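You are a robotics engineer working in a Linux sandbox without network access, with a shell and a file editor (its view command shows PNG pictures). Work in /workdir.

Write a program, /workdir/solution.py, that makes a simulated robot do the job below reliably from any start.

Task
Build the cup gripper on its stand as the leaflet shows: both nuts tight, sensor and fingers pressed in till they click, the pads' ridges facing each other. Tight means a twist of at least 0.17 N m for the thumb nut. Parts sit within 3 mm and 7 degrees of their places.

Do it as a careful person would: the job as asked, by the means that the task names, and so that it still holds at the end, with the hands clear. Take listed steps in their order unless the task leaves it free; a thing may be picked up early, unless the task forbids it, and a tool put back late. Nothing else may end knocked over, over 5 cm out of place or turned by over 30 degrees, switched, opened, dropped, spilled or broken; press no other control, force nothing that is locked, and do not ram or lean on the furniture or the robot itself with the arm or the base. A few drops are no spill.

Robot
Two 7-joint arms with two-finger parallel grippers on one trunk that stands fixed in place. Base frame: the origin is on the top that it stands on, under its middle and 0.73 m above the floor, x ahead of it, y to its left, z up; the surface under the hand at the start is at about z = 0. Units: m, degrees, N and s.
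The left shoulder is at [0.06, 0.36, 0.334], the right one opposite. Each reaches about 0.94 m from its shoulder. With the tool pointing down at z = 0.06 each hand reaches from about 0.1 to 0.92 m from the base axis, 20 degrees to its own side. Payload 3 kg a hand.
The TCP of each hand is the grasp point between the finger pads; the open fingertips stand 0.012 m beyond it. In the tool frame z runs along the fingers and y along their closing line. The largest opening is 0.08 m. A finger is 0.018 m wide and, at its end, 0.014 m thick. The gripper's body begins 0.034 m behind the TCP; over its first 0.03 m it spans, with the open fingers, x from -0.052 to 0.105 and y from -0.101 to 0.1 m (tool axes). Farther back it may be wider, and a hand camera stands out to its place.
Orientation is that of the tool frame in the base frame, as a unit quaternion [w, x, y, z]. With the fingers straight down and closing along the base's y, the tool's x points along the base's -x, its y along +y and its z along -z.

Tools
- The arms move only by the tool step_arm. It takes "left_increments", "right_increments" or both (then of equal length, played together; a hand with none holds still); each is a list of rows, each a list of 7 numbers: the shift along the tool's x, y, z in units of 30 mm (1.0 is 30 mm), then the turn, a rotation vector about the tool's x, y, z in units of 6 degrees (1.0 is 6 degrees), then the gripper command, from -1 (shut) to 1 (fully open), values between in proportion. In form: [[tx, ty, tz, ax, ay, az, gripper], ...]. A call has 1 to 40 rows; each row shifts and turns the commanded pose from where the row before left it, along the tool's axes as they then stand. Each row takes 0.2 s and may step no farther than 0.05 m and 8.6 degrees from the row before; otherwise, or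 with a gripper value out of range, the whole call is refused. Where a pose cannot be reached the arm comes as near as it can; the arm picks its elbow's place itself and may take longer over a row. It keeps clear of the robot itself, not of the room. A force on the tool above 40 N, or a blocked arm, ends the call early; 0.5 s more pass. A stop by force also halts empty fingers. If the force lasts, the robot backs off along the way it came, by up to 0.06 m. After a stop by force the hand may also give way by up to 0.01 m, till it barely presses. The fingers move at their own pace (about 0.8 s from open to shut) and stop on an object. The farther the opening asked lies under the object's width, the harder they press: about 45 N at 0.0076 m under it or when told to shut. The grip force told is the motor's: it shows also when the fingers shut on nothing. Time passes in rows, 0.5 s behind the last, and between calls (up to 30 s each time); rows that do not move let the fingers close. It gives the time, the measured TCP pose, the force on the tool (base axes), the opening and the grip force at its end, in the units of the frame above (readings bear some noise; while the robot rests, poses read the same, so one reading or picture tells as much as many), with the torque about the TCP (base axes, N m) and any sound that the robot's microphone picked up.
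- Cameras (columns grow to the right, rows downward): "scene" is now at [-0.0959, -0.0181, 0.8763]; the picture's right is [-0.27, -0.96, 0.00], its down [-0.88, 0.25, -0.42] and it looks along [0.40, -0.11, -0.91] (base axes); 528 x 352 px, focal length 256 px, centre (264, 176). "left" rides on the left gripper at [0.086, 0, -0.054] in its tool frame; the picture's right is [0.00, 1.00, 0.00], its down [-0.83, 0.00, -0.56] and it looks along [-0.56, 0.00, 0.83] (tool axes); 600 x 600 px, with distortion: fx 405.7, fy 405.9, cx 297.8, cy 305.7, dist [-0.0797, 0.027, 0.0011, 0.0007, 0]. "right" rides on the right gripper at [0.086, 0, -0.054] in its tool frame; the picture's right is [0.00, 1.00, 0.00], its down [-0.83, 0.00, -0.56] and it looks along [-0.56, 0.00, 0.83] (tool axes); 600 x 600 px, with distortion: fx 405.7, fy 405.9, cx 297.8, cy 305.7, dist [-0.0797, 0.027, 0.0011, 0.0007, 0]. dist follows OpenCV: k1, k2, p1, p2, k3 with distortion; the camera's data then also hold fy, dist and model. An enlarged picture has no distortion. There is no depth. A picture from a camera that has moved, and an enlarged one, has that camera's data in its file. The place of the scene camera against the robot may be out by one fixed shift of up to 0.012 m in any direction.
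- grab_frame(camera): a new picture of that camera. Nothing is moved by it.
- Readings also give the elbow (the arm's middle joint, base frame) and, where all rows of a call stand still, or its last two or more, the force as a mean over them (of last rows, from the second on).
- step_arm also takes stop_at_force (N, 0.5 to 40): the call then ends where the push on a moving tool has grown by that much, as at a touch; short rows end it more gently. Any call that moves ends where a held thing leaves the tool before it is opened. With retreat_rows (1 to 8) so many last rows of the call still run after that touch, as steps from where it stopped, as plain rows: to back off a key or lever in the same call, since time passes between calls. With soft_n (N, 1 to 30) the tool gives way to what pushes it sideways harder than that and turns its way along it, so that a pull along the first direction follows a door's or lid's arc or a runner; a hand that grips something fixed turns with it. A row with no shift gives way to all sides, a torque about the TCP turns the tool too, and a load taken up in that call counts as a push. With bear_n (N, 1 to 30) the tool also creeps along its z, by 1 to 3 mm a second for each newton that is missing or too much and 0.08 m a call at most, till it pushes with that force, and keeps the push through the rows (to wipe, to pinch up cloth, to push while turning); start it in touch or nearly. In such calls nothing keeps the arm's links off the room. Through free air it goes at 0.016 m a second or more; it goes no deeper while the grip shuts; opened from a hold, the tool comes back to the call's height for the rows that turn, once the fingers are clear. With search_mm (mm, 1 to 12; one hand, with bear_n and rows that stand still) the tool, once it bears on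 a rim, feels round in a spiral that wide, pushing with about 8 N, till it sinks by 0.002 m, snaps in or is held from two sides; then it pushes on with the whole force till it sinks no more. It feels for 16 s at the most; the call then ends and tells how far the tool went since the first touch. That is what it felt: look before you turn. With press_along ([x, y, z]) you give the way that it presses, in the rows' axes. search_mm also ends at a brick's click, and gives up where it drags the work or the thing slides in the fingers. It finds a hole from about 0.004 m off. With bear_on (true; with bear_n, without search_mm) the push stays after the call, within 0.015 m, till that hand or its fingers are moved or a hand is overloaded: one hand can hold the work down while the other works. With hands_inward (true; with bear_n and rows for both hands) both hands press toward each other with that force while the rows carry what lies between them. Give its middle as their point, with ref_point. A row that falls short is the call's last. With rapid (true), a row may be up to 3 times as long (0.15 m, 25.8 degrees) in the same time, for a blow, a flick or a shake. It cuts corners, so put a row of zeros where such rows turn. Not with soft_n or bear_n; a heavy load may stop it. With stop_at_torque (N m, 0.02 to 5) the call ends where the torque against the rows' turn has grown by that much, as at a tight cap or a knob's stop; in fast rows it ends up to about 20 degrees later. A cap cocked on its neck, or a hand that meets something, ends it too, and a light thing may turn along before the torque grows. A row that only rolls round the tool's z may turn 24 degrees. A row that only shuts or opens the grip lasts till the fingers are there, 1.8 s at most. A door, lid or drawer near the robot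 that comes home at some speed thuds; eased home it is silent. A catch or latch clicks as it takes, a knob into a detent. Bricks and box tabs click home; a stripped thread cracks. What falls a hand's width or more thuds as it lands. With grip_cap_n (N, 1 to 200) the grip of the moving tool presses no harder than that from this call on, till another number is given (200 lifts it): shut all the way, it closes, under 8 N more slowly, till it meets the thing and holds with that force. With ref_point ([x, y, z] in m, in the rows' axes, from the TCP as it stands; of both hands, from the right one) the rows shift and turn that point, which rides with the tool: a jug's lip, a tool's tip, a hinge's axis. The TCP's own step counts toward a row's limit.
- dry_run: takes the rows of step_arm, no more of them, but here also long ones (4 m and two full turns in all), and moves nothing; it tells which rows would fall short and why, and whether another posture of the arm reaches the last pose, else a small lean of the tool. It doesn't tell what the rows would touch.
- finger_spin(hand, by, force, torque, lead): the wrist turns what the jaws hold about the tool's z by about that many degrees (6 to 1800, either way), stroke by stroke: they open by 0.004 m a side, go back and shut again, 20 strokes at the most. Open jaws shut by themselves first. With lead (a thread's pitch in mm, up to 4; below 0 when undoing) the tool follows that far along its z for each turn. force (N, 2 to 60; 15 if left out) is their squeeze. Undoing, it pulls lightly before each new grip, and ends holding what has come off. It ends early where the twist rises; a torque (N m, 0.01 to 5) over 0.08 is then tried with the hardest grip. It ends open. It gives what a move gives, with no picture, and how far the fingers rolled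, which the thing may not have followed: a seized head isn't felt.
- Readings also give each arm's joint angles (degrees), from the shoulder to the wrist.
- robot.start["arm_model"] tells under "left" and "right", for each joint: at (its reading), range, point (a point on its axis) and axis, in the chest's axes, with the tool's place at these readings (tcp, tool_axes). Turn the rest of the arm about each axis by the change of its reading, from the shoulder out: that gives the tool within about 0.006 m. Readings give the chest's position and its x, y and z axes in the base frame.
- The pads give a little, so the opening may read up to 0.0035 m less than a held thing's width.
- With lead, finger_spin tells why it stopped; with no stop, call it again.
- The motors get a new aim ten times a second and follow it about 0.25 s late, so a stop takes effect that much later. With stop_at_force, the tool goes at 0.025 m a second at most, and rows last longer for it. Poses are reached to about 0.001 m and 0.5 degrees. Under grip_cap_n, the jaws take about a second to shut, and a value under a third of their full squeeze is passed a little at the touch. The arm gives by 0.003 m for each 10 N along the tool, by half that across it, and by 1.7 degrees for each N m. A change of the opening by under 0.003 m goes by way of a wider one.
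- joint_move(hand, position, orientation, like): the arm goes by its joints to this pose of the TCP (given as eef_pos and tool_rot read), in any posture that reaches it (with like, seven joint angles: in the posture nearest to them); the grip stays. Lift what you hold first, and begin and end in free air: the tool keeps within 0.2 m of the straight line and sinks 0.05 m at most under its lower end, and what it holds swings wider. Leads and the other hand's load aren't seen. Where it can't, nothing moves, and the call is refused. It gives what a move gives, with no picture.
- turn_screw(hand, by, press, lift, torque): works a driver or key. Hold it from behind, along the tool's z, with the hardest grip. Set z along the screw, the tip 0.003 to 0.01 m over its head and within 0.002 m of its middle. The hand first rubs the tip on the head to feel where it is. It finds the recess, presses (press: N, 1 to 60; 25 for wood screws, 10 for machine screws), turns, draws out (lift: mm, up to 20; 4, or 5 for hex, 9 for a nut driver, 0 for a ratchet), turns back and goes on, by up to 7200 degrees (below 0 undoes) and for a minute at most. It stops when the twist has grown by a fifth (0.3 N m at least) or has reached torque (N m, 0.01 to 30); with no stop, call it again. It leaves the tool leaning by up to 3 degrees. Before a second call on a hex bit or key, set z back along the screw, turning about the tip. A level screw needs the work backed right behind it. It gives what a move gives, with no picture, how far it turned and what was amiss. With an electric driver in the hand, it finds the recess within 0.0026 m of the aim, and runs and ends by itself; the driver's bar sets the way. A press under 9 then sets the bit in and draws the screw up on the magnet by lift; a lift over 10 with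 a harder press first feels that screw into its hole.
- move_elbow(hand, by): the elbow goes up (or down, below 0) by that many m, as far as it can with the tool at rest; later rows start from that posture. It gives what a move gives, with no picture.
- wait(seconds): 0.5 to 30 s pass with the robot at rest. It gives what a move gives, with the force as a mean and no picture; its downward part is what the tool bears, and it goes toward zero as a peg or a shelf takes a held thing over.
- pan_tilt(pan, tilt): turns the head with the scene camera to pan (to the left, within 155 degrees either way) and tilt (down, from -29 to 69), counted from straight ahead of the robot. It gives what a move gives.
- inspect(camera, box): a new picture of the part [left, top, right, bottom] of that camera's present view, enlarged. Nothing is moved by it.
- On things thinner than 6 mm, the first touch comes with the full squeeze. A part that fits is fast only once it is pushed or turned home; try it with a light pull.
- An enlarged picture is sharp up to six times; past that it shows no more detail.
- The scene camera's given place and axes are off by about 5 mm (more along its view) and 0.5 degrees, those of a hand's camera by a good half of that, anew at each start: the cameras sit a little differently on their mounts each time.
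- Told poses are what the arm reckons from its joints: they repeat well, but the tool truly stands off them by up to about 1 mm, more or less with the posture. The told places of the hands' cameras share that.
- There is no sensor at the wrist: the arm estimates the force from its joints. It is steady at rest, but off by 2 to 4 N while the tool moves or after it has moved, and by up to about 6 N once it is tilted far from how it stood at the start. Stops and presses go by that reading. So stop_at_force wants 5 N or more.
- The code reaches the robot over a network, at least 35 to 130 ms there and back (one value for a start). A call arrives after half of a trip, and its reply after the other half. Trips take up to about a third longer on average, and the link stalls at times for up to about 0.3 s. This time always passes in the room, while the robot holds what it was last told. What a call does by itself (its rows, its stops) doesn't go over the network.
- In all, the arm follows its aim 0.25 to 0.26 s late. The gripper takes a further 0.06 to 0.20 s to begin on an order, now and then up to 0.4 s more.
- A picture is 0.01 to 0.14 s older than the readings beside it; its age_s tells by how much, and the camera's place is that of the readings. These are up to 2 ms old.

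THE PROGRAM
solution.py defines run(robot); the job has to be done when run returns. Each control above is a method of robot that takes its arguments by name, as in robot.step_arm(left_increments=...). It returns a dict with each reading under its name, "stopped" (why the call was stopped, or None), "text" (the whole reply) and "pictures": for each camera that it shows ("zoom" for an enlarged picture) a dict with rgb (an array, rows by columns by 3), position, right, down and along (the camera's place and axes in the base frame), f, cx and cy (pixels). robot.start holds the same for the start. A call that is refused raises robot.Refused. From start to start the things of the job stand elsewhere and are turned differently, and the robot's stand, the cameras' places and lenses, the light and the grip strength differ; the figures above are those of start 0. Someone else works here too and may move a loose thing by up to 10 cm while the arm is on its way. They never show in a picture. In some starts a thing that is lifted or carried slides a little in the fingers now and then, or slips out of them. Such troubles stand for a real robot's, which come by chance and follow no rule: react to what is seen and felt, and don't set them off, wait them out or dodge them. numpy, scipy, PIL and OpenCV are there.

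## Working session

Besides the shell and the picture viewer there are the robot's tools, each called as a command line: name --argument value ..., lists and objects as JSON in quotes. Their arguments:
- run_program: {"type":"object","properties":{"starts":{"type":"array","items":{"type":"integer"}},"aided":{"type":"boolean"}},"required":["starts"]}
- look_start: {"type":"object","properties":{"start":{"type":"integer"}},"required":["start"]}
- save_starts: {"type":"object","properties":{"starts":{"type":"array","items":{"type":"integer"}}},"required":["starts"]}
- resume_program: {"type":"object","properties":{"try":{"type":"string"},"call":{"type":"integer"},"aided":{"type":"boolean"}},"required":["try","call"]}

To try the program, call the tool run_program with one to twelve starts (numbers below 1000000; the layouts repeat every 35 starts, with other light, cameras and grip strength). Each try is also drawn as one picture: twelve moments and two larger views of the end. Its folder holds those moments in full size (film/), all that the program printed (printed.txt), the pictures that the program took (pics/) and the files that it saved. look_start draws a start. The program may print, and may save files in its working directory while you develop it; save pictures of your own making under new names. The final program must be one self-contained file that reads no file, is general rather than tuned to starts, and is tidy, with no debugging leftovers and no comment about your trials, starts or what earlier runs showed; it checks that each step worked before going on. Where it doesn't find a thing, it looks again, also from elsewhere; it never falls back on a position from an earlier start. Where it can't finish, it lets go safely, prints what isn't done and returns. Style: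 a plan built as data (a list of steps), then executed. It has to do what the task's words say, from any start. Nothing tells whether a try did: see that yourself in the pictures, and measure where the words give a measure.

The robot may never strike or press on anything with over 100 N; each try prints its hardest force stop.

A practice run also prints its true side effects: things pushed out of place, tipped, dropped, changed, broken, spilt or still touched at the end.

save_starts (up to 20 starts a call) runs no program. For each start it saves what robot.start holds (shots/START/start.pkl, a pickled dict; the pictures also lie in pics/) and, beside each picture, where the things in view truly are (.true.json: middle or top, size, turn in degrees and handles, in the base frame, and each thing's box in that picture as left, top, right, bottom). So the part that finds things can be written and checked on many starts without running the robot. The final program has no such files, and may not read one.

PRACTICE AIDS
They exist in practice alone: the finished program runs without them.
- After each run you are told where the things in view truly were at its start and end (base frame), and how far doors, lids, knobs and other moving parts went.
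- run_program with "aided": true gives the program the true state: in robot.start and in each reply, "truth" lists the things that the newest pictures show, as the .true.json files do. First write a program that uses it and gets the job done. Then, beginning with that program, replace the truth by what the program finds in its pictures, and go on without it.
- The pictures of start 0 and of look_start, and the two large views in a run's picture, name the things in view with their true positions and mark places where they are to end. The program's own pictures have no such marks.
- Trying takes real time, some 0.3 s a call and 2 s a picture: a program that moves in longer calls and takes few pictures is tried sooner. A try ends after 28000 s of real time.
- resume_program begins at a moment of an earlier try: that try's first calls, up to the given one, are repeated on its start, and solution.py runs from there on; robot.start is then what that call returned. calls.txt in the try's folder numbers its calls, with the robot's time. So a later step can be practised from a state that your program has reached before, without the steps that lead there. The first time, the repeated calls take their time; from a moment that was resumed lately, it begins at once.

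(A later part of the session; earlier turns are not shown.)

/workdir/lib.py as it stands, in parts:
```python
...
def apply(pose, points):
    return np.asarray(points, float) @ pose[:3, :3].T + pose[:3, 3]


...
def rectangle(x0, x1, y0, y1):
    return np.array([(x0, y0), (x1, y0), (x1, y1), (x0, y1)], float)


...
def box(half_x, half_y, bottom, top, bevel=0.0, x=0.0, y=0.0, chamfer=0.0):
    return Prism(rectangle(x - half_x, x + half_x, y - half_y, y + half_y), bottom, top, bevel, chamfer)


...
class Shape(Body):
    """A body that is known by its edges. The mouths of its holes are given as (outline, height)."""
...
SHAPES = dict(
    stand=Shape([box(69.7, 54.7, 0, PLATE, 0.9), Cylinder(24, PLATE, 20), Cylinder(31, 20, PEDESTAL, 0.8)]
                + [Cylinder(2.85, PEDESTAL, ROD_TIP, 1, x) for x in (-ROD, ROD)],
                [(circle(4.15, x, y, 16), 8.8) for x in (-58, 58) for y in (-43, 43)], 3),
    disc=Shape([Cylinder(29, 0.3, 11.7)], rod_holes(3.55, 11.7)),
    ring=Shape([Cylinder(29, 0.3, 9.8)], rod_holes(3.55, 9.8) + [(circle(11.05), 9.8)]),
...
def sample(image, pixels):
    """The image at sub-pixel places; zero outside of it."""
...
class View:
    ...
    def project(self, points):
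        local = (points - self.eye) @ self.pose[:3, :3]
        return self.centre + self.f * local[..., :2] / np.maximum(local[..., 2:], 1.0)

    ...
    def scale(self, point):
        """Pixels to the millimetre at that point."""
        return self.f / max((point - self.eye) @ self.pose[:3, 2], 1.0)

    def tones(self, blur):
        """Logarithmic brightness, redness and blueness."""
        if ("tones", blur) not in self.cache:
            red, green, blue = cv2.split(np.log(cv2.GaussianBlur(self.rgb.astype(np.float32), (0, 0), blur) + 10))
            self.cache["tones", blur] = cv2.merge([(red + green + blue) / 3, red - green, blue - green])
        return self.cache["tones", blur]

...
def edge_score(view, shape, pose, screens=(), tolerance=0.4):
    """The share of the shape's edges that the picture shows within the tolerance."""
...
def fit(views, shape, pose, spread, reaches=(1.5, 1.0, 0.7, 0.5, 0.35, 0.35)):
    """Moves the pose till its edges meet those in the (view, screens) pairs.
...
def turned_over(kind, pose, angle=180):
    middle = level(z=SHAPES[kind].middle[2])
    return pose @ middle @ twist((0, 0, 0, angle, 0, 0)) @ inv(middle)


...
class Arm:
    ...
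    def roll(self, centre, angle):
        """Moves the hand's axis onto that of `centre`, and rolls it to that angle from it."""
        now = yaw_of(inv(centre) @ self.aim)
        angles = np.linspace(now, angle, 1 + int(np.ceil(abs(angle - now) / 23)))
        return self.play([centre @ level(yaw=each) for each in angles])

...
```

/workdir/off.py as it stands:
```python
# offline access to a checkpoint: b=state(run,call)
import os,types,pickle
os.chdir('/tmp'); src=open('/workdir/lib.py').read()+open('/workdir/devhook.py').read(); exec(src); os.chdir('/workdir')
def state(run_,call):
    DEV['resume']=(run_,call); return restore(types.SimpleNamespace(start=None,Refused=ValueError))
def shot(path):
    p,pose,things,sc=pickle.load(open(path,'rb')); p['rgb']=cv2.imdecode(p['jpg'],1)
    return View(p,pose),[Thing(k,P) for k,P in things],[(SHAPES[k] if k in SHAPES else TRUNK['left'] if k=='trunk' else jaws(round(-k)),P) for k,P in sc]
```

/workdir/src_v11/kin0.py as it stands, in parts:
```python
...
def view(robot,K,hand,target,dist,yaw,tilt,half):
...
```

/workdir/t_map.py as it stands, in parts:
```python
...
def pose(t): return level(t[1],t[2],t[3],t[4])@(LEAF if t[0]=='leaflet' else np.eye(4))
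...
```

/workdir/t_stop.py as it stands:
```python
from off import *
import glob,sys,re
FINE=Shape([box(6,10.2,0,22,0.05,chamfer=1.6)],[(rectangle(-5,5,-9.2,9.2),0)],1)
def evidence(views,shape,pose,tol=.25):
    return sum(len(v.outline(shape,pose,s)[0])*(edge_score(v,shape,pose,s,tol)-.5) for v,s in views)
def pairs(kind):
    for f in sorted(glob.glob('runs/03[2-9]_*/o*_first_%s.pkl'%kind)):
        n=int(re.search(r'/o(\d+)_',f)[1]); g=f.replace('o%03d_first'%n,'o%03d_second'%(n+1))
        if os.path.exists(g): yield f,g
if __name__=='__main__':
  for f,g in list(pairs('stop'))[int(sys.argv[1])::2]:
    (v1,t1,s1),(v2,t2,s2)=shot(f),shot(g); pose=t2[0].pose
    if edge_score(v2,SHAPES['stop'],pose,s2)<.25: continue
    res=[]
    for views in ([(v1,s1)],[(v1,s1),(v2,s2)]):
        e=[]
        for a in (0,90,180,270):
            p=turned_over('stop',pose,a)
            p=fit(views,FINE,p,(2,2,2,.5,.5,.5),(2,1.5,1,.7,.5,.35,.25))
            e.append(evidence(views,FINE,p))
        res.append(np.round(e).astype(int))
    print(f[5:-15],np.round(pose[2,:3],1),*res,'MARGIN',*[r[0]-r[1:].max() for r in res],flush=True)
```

View /tmp/m.png

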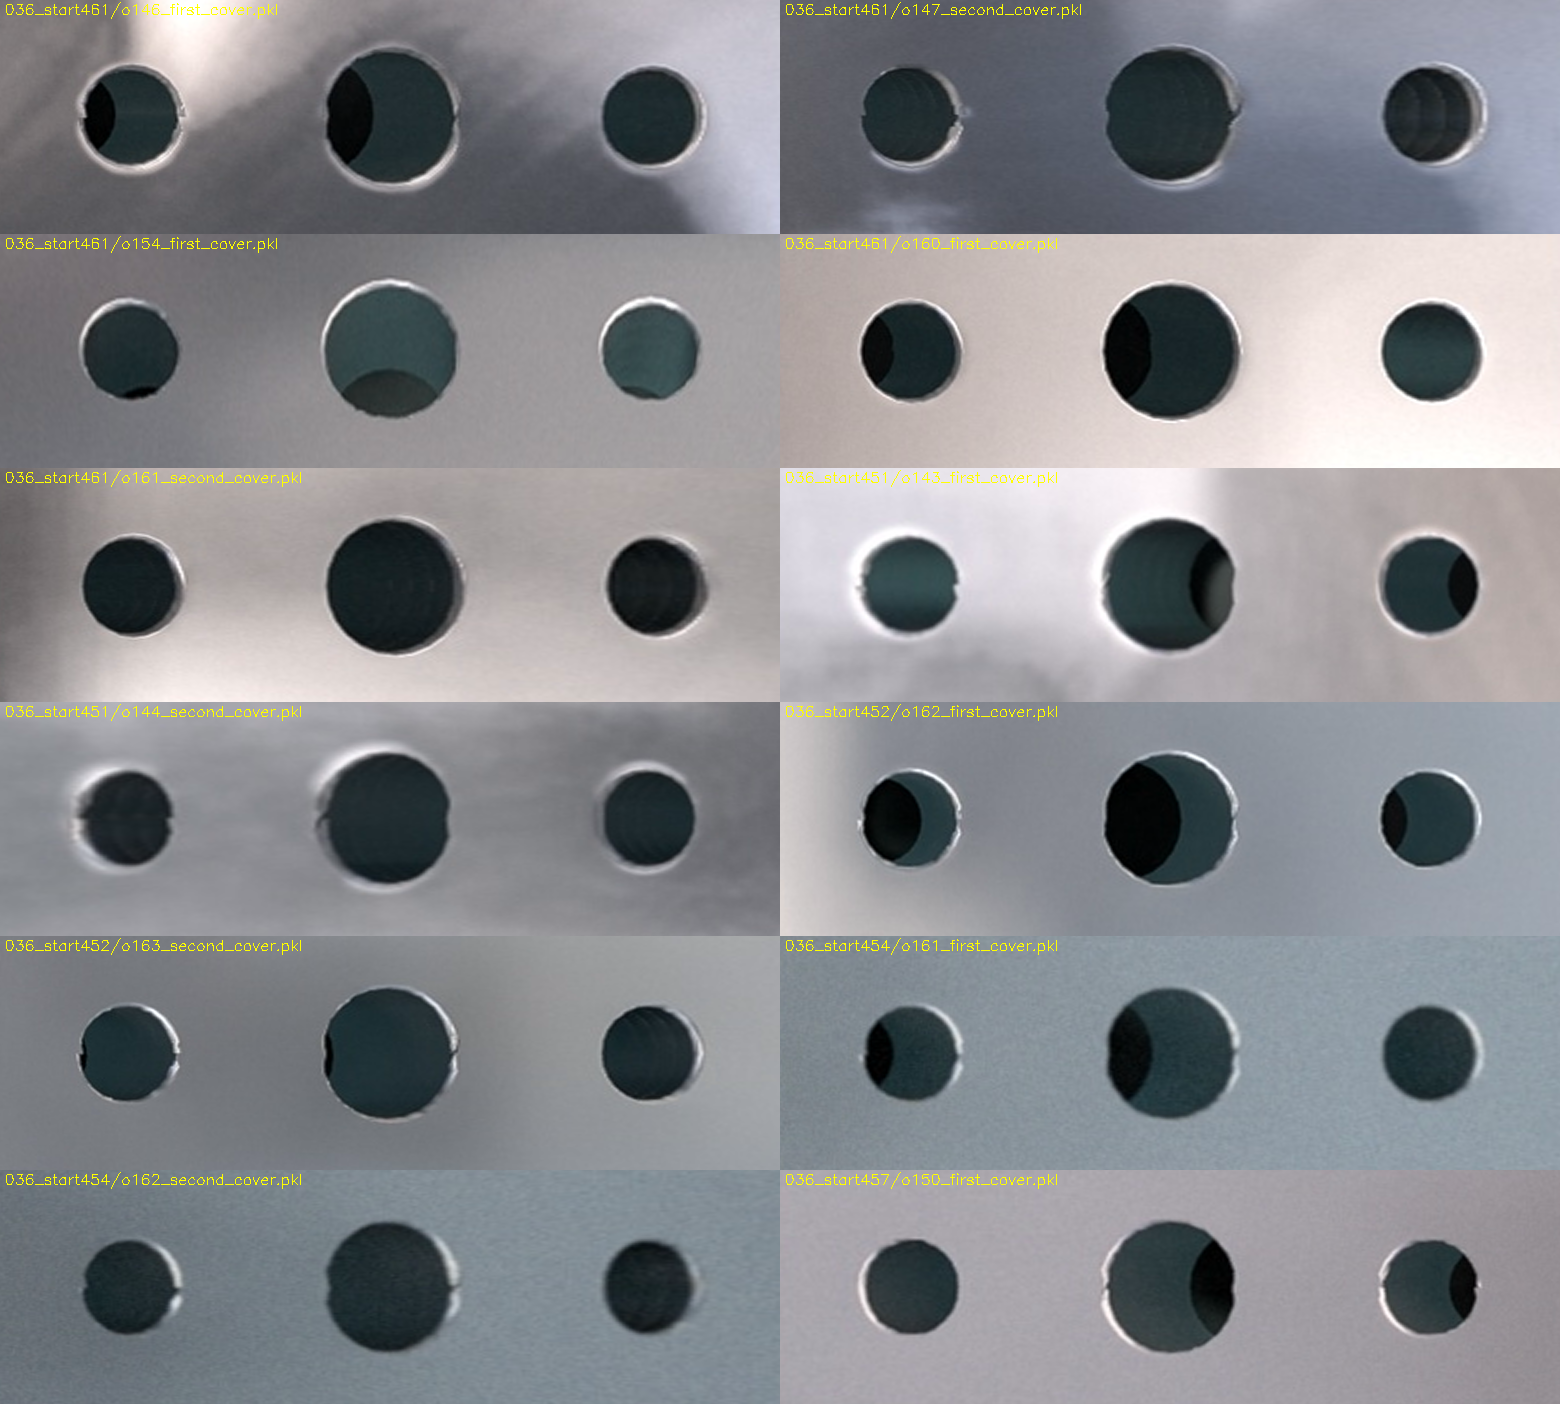

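```bash
cd /workdir && export OMP_NUM_THREADS=1 && cat > t_cov2.py <<'EOF'
from off import *
import glob,sys
def dent(view,pose):
    angles=np.radians(np.arange(0,360,3)); radii=np.arange(3.8,6.2,.04)
    ring=np.c_[np.cos(angles),np.sin(angles),0*angles]
    pts=ring[:,None]*radii[:,None]+(0,0,10)
    b=sample(view.tones(1.0)[...,0],view.project(apply(pose,pts.reshape(-1,3))).reshape(len(angles),-1,2))
    b=np.exp(b)
    lo,hi=b[:,:8].mean(1,keepdims=True),b[:,-8:].mean(1,keepdims=True)
    rim=radii[0]+.04*np.clip((hi-b)/(hi-lo+1e-6)*4-2,0,1).sum(1)
    return rim
def bump(rim):
    return np.mean([np.roll(rim,k) for k in (-8,-7,-6,6,7,8)],0)-np.mean([np.roll(rim,k) for k in (-1,0,1)],0)
for f in sorted(glob.glob('runs/03[2-6]_*/o*_first_cover.pkl')+glob.glob('runs/03[2-6]_*/o*_second_cover.pkl'))[int(sys.argv[1])::2]:
    v,th,sc=shot(f); s=edge_score(v,*th[0].solid,sc)
    d=bump(dent(v,th[0].pose))
    print(f[5:-10],round(s,2),round(v.scale(th[0].middle),1),np.round([d[0],d[60],(d[0]+d[60])/2,np.abs(np.r_[d[15:46],d[75:106]]).max()],2),flush=True)
EOF
(python t_cov2.py 0 > /tmp/a.txt & python t_cov2.py 1 > /tmp/b.txt; wait); sort /tmp/a.txt /tmp/b.txt | head -100
```

```text
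033_start201/o354_first 0.99 5.8 [0.29 0.15 0.22 0.09]
033_start201/o355_second 0.98 6.7 [0.17 0.01 0.09 0.13]
033_start201/o362_first 0.97 6.8 [ 0.33 -0.04  0.14  0.09]
033_start201/o363_second 0.9 7.0 [ 0.14 -0.15 -0.    0.28]
033_start204/o169_first 0.98 7.1 [-0.01  0.26  0.13  0.14]
033_start204/o170_second 0.83 7.5 [-0.17  0.35  0.09  0.15]
033_start213/o036_first 0.99 6.6 [0.26 0.19 0.22 0.09]
033_start213/o037_second 0.98 7.7 [-0.03  0.18  0.07  0.09]
033_start213/o266_first 0.97 7.0 [0.23 0.1  0.16 0.08]
033_start213/o267_second 0.97 7.7 [ 0.31 -0.14  0.08  0.16]
033_start218/o134_first 0.98 6.9 [0.29 0.14 0.22 0.04]
033_start218/o135_second 0.98 7.2 [ 0.32 -0.26  0.03  0.08]
034_start354/o126_first 0.97 6.9 [ 0.19 -0.07  0.06  0.07]
034_start354/o127_second 0.96 7.3 [ 0.35 -0.44 -0.04  0.14]
034_start357/o142_first 0.98 7.0 [0.21 0.29 0.25 0.05]
034_start357/o143_second 0.98 7.6 [0.07 0.35 0.21 0.12]
034_start360/o177_first 0.97 7.0 [0.29 0.3  0.29 0.08]
034_start360/o178_second 0.87 7.6 [0.01 0.33 0.17 0.07]
034_start365/o177_first 0.98 7.1 [0.04 0.25 0.15 0.08]
034_start365/o178_second 0.98 7.5 [-0.08  0.32  0.12  0.09]
034_start366/o127_first 0.97 7.1 [0.14 0.24 0.19 0.07]
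034_start366/o128_second 0.89 7.7 [-0.03  0.32  0.15  0.09]
034_start370/o148_first 0.97 7.1 [ 0.2  -0.02  0.09  0.07]
034_start370/o149_second 0.97 7.5 [ 0.36 -0.07  0.14  0.2 ]
034_start377/o153_first 0.96 6.3 [0.1  0.13 0.12 0.09]
034_start377/o154_second 0.97 6.8 [0.08 0.16 0.12 0.09]
034_start377/o161_first 0.98 7.1 [0.06 0.24 0.15 0.08]
034_start377/o162_second 0.98 7.5 [-0.14  0.33  0.09  0.07]
034_start378/o135_first 0.98 7.1 [-0.02  0.24  0.11  0.11]
034_start378/o136_second 0.98 7.6 [-0.1   0.31  0.1   0.16]
034_start378/o143_first 0.98 7.1 [0.03 0.24 0.13 0.1 ]
034_start378/o144_second 0.96 7.5 [-0.12  0.32  0.1   0.11]
035_start396/o143_first 0.98 6.1 [0.08 0.08 0.08 0.09]
035_start396/o144_second 0.97 6.4 [0.06 0.05 0.05 0.18]
035_start396/o151_first 0.97 7.1 [0.22 0.05 0.14 0.08]
035_start396/o152_second 0.97 7.4 [ 0.34 -0.25  0.04  0.23]
035_start398/o126_first 0.98 7.1 [0.3  0.11 0.21 0.06]
035_start398/o127_second 0.99 7.6 [ 0.38 -0.08  0.15  0.08]
035_start404/o159_first 0.98 6.1 [0.16 0.17 0.17 0.05]
035_start404/o160_second 0.9 6.3 [0.01 0.06 0.03 0.07]
035_start404/o167_first 0.98 7.1 [0.09 0.25 0.17 0.06]
035_start404/o168_second 0.92 7.5 [0.   0.33 0.16 0.12]
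035_start406/o192_first 0.97 7.0 [ 0.22 -0.06  0.08  0.07]
035_start406/o193_second 0.98 7.6 [ 0.31 -0.21  0.05  0.19]
035_start409/o166_first 0.97 6.7 [0.16 0.03 0.1  0.16]
035_start409/o167_second 0.98 8.0 [ 0.26 -0.02  0.12  0.07]
035_start410/o139_first 0.98 7.0 [-0.05  0.25  0.1   0.06]
035_start410/o140_second 0.97 7.4 [-0.11  0.3   0.1   0.09]
035_start415/o137_first 0.97 6.2 [0.13 0.06 0.1  0.08]
035_start415/o138_second 0.97 6.5 [0.07 0.09 0.08 0.09]
035_start415/o144_first 0.95 6.1 [0.1  0.11 0.1  0.06]
035_start415/o145_second 0.97 6.4 [ 0.02 -0.04 -0.01  0.14]
035_start415/o152_first 0.98 7.1 [0.26 0.02 0.14 0.12]
035_start415/o153_second 0.96 7.6 [ 0.33 -0.11  0.11  0.17]
036_start451/o143_first 0.98 7.1 [0.24 0.15 0.19 0.04]
036_start451/o144_second 0.98 7.4 [ 0.34 -0.13  0.11  0.17]
036_start452/o162_first 0.95 6.8 [0.04 0.15 0.1  0.15]
036_start452/o163_second 0.98 7.9 [-0.06  0.18  0.06  0.08]
036_start454/o161_first 0.96 7.0 [-0.02  0.24  0.11  0.09]
036_start454/o162_second 0.97 7.5 [-0.13  0.31  0.09  0.14]
036_start455/o134_first 0.98 7.1 [-0.02  0.21  0.09  0.07]
036_start455/o135_second 0.97 7.5 [-0.09  0.25  0.08  0.14]
036_start457/o150_first 0.97 7.1 [0.23 0.03 0.13 0.08]
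036_start457/o151_second 0.97 7.6 [ 0.33 -0.22  0.06  0.1 ]
036_start461/o146_first 0.98 7.0 [-0.03  0.26  0.12  0.08]
036_start461/o147_second 0.98 7.4 [-0.3   0.3   0.    0.19]
036_start461/o154_first 0.97 6.2 [0.09 0.01 0.05 0.11]
036_start461/o155_second 0.21 6.4 [ 0.99 -0.07  0.46  1.  ]
036_start461/o160_first 0.98 7.0 [-0.05 -0.01 -0.03  0.08]
036_start461/o161_second 0.98 7.4 [-0.01  0.02  0.    0.11]
036_start462/o142_first 0.98 7.1 [0.24 0.28 0.26 0.08]
036_start462/o143_second 0.92 7.6 [0.01 0.32 0.17 0.08]
036_start467/o155_first 0.97 7.1 [ 0.26 -0.04  0.11  0.06]
036_start467/o156_second 0.95 7.6 [ 0.3  -0.13  0.09  0.11]
036_start469/o150_first 0.98 6.2 [0.12 0.09 0.1  0.06]
036_start469/o151_second 0.93 6.5 [0.13 0.06 0.09 0.11]
036_start469/o158_first 0.98 7.1 [0.08 0.24 0.16 0.06]
036_start469/o159_second 0.98 7.6 [-0.22  0.33  0.05  0.07]
036_start473/o144_first 0.97 7.1 [0.   0.23 0.12 0.07]
036_start473/o145_second 0.92 7.5 [-0.16  0.34  0.09  0.14]
036_start475/o134_first 0.97 7.0 [0.   0.24 0.12 0.09]
036_start475/o135_second 0.98 7.4 [-0.21  0.3   0.05  0.16]
036_start482/o198_first 0.97 6.3 [0.12 0.08 0.1  0.07]
036_start482/o199_second 0.98 6.8 [0.03 0.13 0.08 0.12]
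036_start482/o208_first 0.98 7.1 [0.07 0.25 0.16 0.09]
036_start482/o209_second 0.98 7.6 [-0.13  0.32  0.09  0.07]
```

```bash
cd /workdir && export OMP_NUM_THREADS=1 && sed -n 95,200p src/10* && cat > t_stop3.py <<'EOF'
from t_stop import *
FOOT=Shape([box(5,9.2,-0.05,0)],spacing=1)
def foot(views,pose):
    p=fit(views,FINE,pose,(2,2,2,.5,.5,.5),(2,1.5,1,.7,.5,.35,.25))
    return [edge_score(v,FOOT,p,s,.25) for v,s in views]
for f,g in list(pairs('stop'))[int(sys.argv[1])::2]:
    (v1,t1,s1),(v2,t2,s2)=shot(f),shot(g); pose=t2[0].pose
    if edge_score(v2,SHAPES['stop'],pose,s2)<.25: continue
    views=[(v1,s1),(v2,s2)]
    r=foot(views,turned_over('stop',pose,180))
    q=[foot([v],turned_over('stop',pose,180))[0] for v in views]
    print(f[5:-15],np.round(pose[2,:3],1),np.round(r,2),np.round(q,2),'mean',round(np.mean(r),2),flush=True)
EOF
(python t_stop3.py 0 > /tmp/a.txt & python t_stop3.py 1 > /tmp/b.txt; wait); cat /tmp/a.txt /tmp/b.txt | awk '{print $NF, $0}' | sort -rn | head -25;  cat /tmp/a.txt /tmp/b.txt | wc -l
```

```text
    return frame(axes=Rotation.align_vectors([b], [a])[0].as_matrix())


def rectangle(x0, x1, y0, y1):
    return np.array([(x0, y0), (x1, y0), (x1, y1), (x0, y1)], float)


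def circle(radius, x=0.0, y=0.0, corners=32):
    angles = np.linspace(0, 2 * np.pi, corners, endpoint=False)
    return np.c_[x + radius * np.cos(angles), y + radius * np.sin(angles)]


def at_height(points, z):
    return np.c_[points, np.full(len(points), z)]


def walk(outline, spacing):
    """Points along a closed counter-clockwise outline, with their outward normals."""
    points, normals = [], []
    for a, b in zip(outline, np.roll(outline, -1, axis=0)):
        count = max(1, round(norm(b - a) / spacing))
        points.append(a + np.outer((np.arange(count) + 0.5) / count, b - a))
        normals.append(np.tile(unit(np.array([b[1] - a[1], a[0] - b[0]])), (count, 1)))
    return np.vstack(points), np.vstack(normals)


class Prism:
    """An upright convex solid. Its top edge may have a `bevel`, and its bottom edge a `chamfer`."""

    def __init__(self, outline, bottom, top, bevel=0.0, chamfer=0.0):
        self.outline, self.bottom, self.top = np.array(outline, float), bottom, top
        self.wall = bottom + chamfer, top - bevel
        points, normals = walk(self.outline, np.inf)
        sides = np.c_[at_height(normals, 0), np.sum(points * normals, axis=1)]
        slopes = [(sides + (0, 0, way, way * z)) / np.sqrt(2)
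                  for way, z, size in zip((-1, 1), self.wall, (chamfer, bevel)) if size]
        self.planes = np.vstack([sides, [(0, 0, 1, top), (0, 0, -1, -bottom)], *slopes])
        self.corners = np.vstack([at_height(self.outline, bottom), at_height(self.outline, top)])

    def distance(self, points):
        """How far at least the points lie outside; below zero inside."""
        return np.max(self.planes[:, :3] @ points.T - self.planes[:, 3:], axis=0)

    def hides(self, points, eye):
        """Which of the lines from the points to the eye pass through this solid."""
        outside = self.planes[:, :3] @ points.T - self.planes[:, 3:]
        rate = (self.planes[:, :3] @ eye - self.planes[:, 3])[:, None] - outside + 1e-9
        crossing, leaving = -outside / rate, rate > 0
        return np.where(leaving, 0, crossing).max(axis=0) < np.where(leaving, crossing, 1).min(axis=0)

    def rims(self, spacing):
        """Rows of point, tangent and the normals of the two faces that meet there."""
        points, normals = walk(self.outline, spacing)
        side, up = at_height(normals, 0), np.tile((0, 0, 1.0), (len(points), 1))
        return [np.c_[at_height(points, z), np.cross(up, side), side, unit(way * up + (z != end) * side)]
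                for way, z, end in zip((-1, 1), self.wall, (self.bottom, self.top))]

    def heights(self, spacing):
        low, high = self.wall
        count = max(1, round((high - low) / spacing))
        return low + (np.arange(count) + 0.5) / count * (high - low)

    def edges(self, spacing):
        rows = self.rims(spacing)
        normals = self.planes[:len(self.outline), :3]
        for corner, after, before in zip(self.outline, normals, np.roll(normals, 1, axis=0)):
            if after @ before < 0.6:
                rows.append([(*corner, z, 0, 0, 1, *after, *before) for z in self.heights(spacing)])
        return np.vstack(rows)

    def limbs(self, eye, spacing):
        """Edges that depend on the point of view."""
        return np.zeros((0, 12))


class Cylinder(Prism):
    def __init__(self, radius, bottom, top, bevel=0.0, x=0.0, chamfer=0.0):
        corners = 48 if radius > 20 else 32 if radius > 6 else 16
        super().__init__(circle(radius, x, 0, corners), bottom, top, bevel, chamfer)
        self.radius, self.centre = radius, np.array([x, 0])

    def limbs(self, eye, spacing):
        towards = eye[:2] - self.centre
        if norm(towards) < 2 * self.radius:
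            return np.zeros((0, 12))
        rows = []
        for side in (-1, 1):
            angle = np.arctan2(towards[1], towards[0]) + side * np.arccos(self.radius / norm(towards))
            out = np.array([np.cos(angle), np.sin(angle), 0])
            rows += [(*(self.centre + self.radius * out[:2]), z, 0, 0, 1, *out, *out) for z in self.heights(spacing)]
        return np.array(rows)


def box(half_x, half_y, bottom, top, bevel=0.0, x=0.0, y=0.0, chamfer=0.0):
    return Prism(rectangle(x - half_x, x + half_x, y - half_y, y + half_y), bottom, top, bevel, chamfer)


class Body:
    """Solids that belong together."""

    def __init__(self, solids):
        self.solids = solids
        self.corners = np.vstack([solid.corners for solid in solids])
        self.low, self.high = self.corners.min(axis=0), self.corners.max(axis=0)
        self.middle = (self.low + self.high) / 2
        self.radius = norm(self.corners - self.middle, axis=1).max()
0.93 036_start452/o152 [0. 0. 1.] [0.93 0.92] [0.93 0.92] mean 0.93
0.64 034_start366/o117 [ 0. -0.  1.] [0.58 0.69] [0.59 0.69] mean 0.64
0.62 035_start404/o139 [0. 0. 1.] [0.68 0.57] [0.66 0.54] mean 0.62
0.59 036_start461/o117 [0. 0. 1.] [0.62 0.56] [0.62 0.5 ] mean 0.59
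0.59 035_start404/o045 [-0.  0.  1.] [0.61 0.58] [0.59 0.55] mean 0.59
0.59 034_start360/o145 [-0.  0.  1.] [0.64 0.54] [0.61 0.44] mean 0.59
0.58 033_start213/o256 [-0. -0.  1.] [0.64 0.51] [0.64 0.51] mean 0.58
0.56 033_start201/o320 [0. 0. 1.] [0.6  0.52] [0.62 0.61] mean 0.56
0.55 036_start473/o124 [0. 0. 1.] [0.66 0.43] [0.63 0.57] mean 0.55
0.55 036_start462/o132 [ 0. -0.  1.] [0.6 0.5] [0.62 0.54] mean 0.55
0.55 036_start455/o114 [0. 0. 1.] [0.58 0.53] [0.59 0.55] mean 0.55
0.54 034_start366/o107 [ 0. -0.  1.] [0.63 0.46] [0.6  0.46] mean 0.54
0.52 036_start454/o141 [-0.  0.  1.] [0.58 0.47] [0.57 0.56] mean 0.52
0.52 035_start410/o119 [-0. -0.  1.] [0.37 0.67] [0.35 0.68] mean 0.52
0.51 036_start462/o122 [ 0. -0.  1.] [0.54 0.47] [0.57 0.37] mean 0.51
0.51 035_start409/o156 [-0. -0.  1.] [0.35 0.68] [0.34 0.68] mean 0.51
0.5 036_start462/o036 [0. 0. 1.] [0.49 0.51] [0.46 0.63] mean 0.5
0.5 036_start457/o140 [0. 0. 1.] [0.52 0.48] [0.48 0.57] mean 0.5
0.5 036_start452/o144 [0. 1. 0.] [0.75 0.25] [0.77 0.37] mean 0.5
0.5 034_start357/o132 [-0.  0.  1.] [0.61 0.38] [0.6 0.4] mean 0.5
0.49 034_start357/o122 [-0.  0.  1.] [0.56 0.42] [0.53 0.44] mean 0.49
0.49 034_start357/o036 [-0.  0.  1.] [0.54 0.44] [0.54 0.56] mean 0.49
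0.48 036_start467/o135 [-0.  0.  1.] [0.5  0.47] [0.48 0.46] mean 0.48
0.48 033_start218/o124 [-0.  0.  1.] [0.54 0.42] [0.55 0.49] mean 0.48
0.48 033_start213/o246 [ 0. -0.  1.] [0.58 0.39] [0.56 0.46] mean 0.48
98
```

```bash
cd /workdir && export OMP_NUM_THREADS=1 && sed -n 200,260p src/10* && cat > t_stop4.py <<'EOF'
from t_stop import *
FOOT=Shape([box(5,9.2,-0.05,0)],spacing=1)
S=Shape([box(6, 10.2, 0, 22, 0.1, chamfer=1.6)],[(rectangle(-5,5,-9.2,9.2),0)], 1.5)
def foot(views,pose):
    p=fit(views,S,pose,(2,2,2,.5,.5,.5),(2,1.5,1,.7,.5,.35,.25))
    return round(np.mean([edge_score(v,FOOT,p,s,.25) for v,s in views]),2)
want=['452/o141','370/o138','360/o145','452/o144','452/o152','452/o133','360/o137','370/o130','366/o117','404/o139','461/o117']
for f,g in pairs('stop'):
    if not any(w in f for w in want): continue
    (v1,t1,s1),(v2,t2,s2)=shot(f),shot(g); pose=t2[0].pose
    views=[(v1,s1),(v2,s2)]
    print(f[5:-15],np.round(pose[2,:3],1),[foot(views,turned_over('stop',pose,a)) for a in (0,90,180,270)],flush=True)
EOF
python t_stop4.py
```

```text
        self.radius = norm(self.corners - self.middle, axis=1).max()
        self.planes = np.vstack([solid.planes for solid in solids])
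        self.first_planes = np.cumsum([0] + [len(solid.planes) for solid in solids[:-1]])

    def distance(self, points):
        outside = points @ self.planes[:, :3].T - self.planes[:, 3]
        return np.maximum.reduceat(outside, self.first_planes, axis=1).min(axis=1)

    def holds(self, points):
        return self.distance(points) < 0

    def hides(self, points, eye):
        aside = self.middle - eye
        result = aside @ aside - np.maximum(unit(points - eye) @ aside, 0) ** 2 < self.radius ** 2
        if result.any():
            result[result] = np.any([solid.hides(points[result], eye) for solid in self.solids], axis=0)
        return result


def lowest(body, pose):
    return (body.corners @ pose[2, :3]).min() + pose[2, 3]


def hidden(points, eye, screens):
    """Which points lie behind any of the (body, pose) pairs."""
    result = np.zeros(len(points), bool)
    for body, pose in screens:
        back = inv(pose)
        result |= body.hides(apply(back, points), apply(back, eye))
    return result


class Shape(Body):
    """A body that is known by its edges. The mouths of its holes are given as (outline, height)."""

    def __init__(self, solids, holes=(), spacing=2.0):
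        super().__init__(solids)
        self.holes, self.spacing = holes, spacing
        rows = np.vstack([solid.edges(spacing) for solid in solids])
        point, first, second = rows[:, :3], rows[:, 6:9], rows[:, 9:]
        filled = sum(self.holds(point + 0.1 * way).astype(int)
                     for way in (first + second, first - 1.3 * second, second - 1.3 * first))
        rows = [rows[filled % 2 == 0]]
        for outline, z in holes:
            points, normals = walk(outline, spacing)
            up = np.tile((0, 0, 1.0), (len(points), 1))
            out = up if z > self.low[2] else -up
            sunk = self.holds(at_height(points, z) + 0.2 * out)
            tangents = np.cross(up, at_height(normals, 0))
            rows.append(np.c_[at_height(points, z), tangents, out * (1 + 4 * sunk)[:, None], out])
        self.fixed_edges = np.vstack(rows)
        self.cloud = self.surface(max(spacing, 2.5))

    def edges(self, eye):
        """Points and tangents of the edges that show from the eye."""
        rows = np.vstack([self.fixed_edges] + [solid.limbs(eye, self.spacing) for solid in self.solids])
        shown = ~self.hides(rows[:, :3] + 0.15 * (rows[:, 6:9] + rows[:, 9:]), eye)
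        return rows[shown, :3], rows[shown, 3:6]

    def tops(self, spacing):
        """Points on the faces that look up."""
034_start360/o137 [ 0.  1. -0.] [np.float64(0.42), np.float64(0.35), np.float64(0.24), np.float64(0.33)]
034_start360/o145 [-0.  0.  1.] [np.float64(0.43), np.float64(0.85), np.float64(0.58), np.float64(0.76)]
034_start366/o117 [ 0. -0.  1.] [np.float64(0.53), np.float64(0.36), np.float64(0.64), np.float64(0.4)]
034_start370/o130 [-0.  1. -0.] [np.float64(0.26), np.float64(0.39), np.float64(0.21), np.float64(0.3)]
034_start370/o138 [ 0. -0.  1.] [np.float64(0.42), np.float64(0.81), np.float64(0.38), np.float64(0.84)]
035_start404/o139 [0. 0. 1.] [np.float64(0.66), np.float64(0.46), np.float64(0.59), np.float64(0.38)]
036_start452/o133 [0. 1. 0.] [np.float64(0.31), np.float64(0.17), np.float64(0.19), np.float64(0.16)]
036_start452/o141 [-0. -0.  1.] [np.float64(0.46), np.float64(0.74), np.float64(0.37), np.float64(0.84)]
036_start452/o144 [0. 1. 0.] [np.float64(0.29), np.float64(0.31), np.float64(0.47), np.float64(0.15)]
036_start452/o152 [0. 0. 1.] [np.float64(0.36), np.float64(0.2), np.float64(0.93), np.float64(0.25)]
036_start461/o117 [0. 0. 1.] [np.float64(0.6), np.float64(0.43), np.float64(0.6), np.float64(0.33)]
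```

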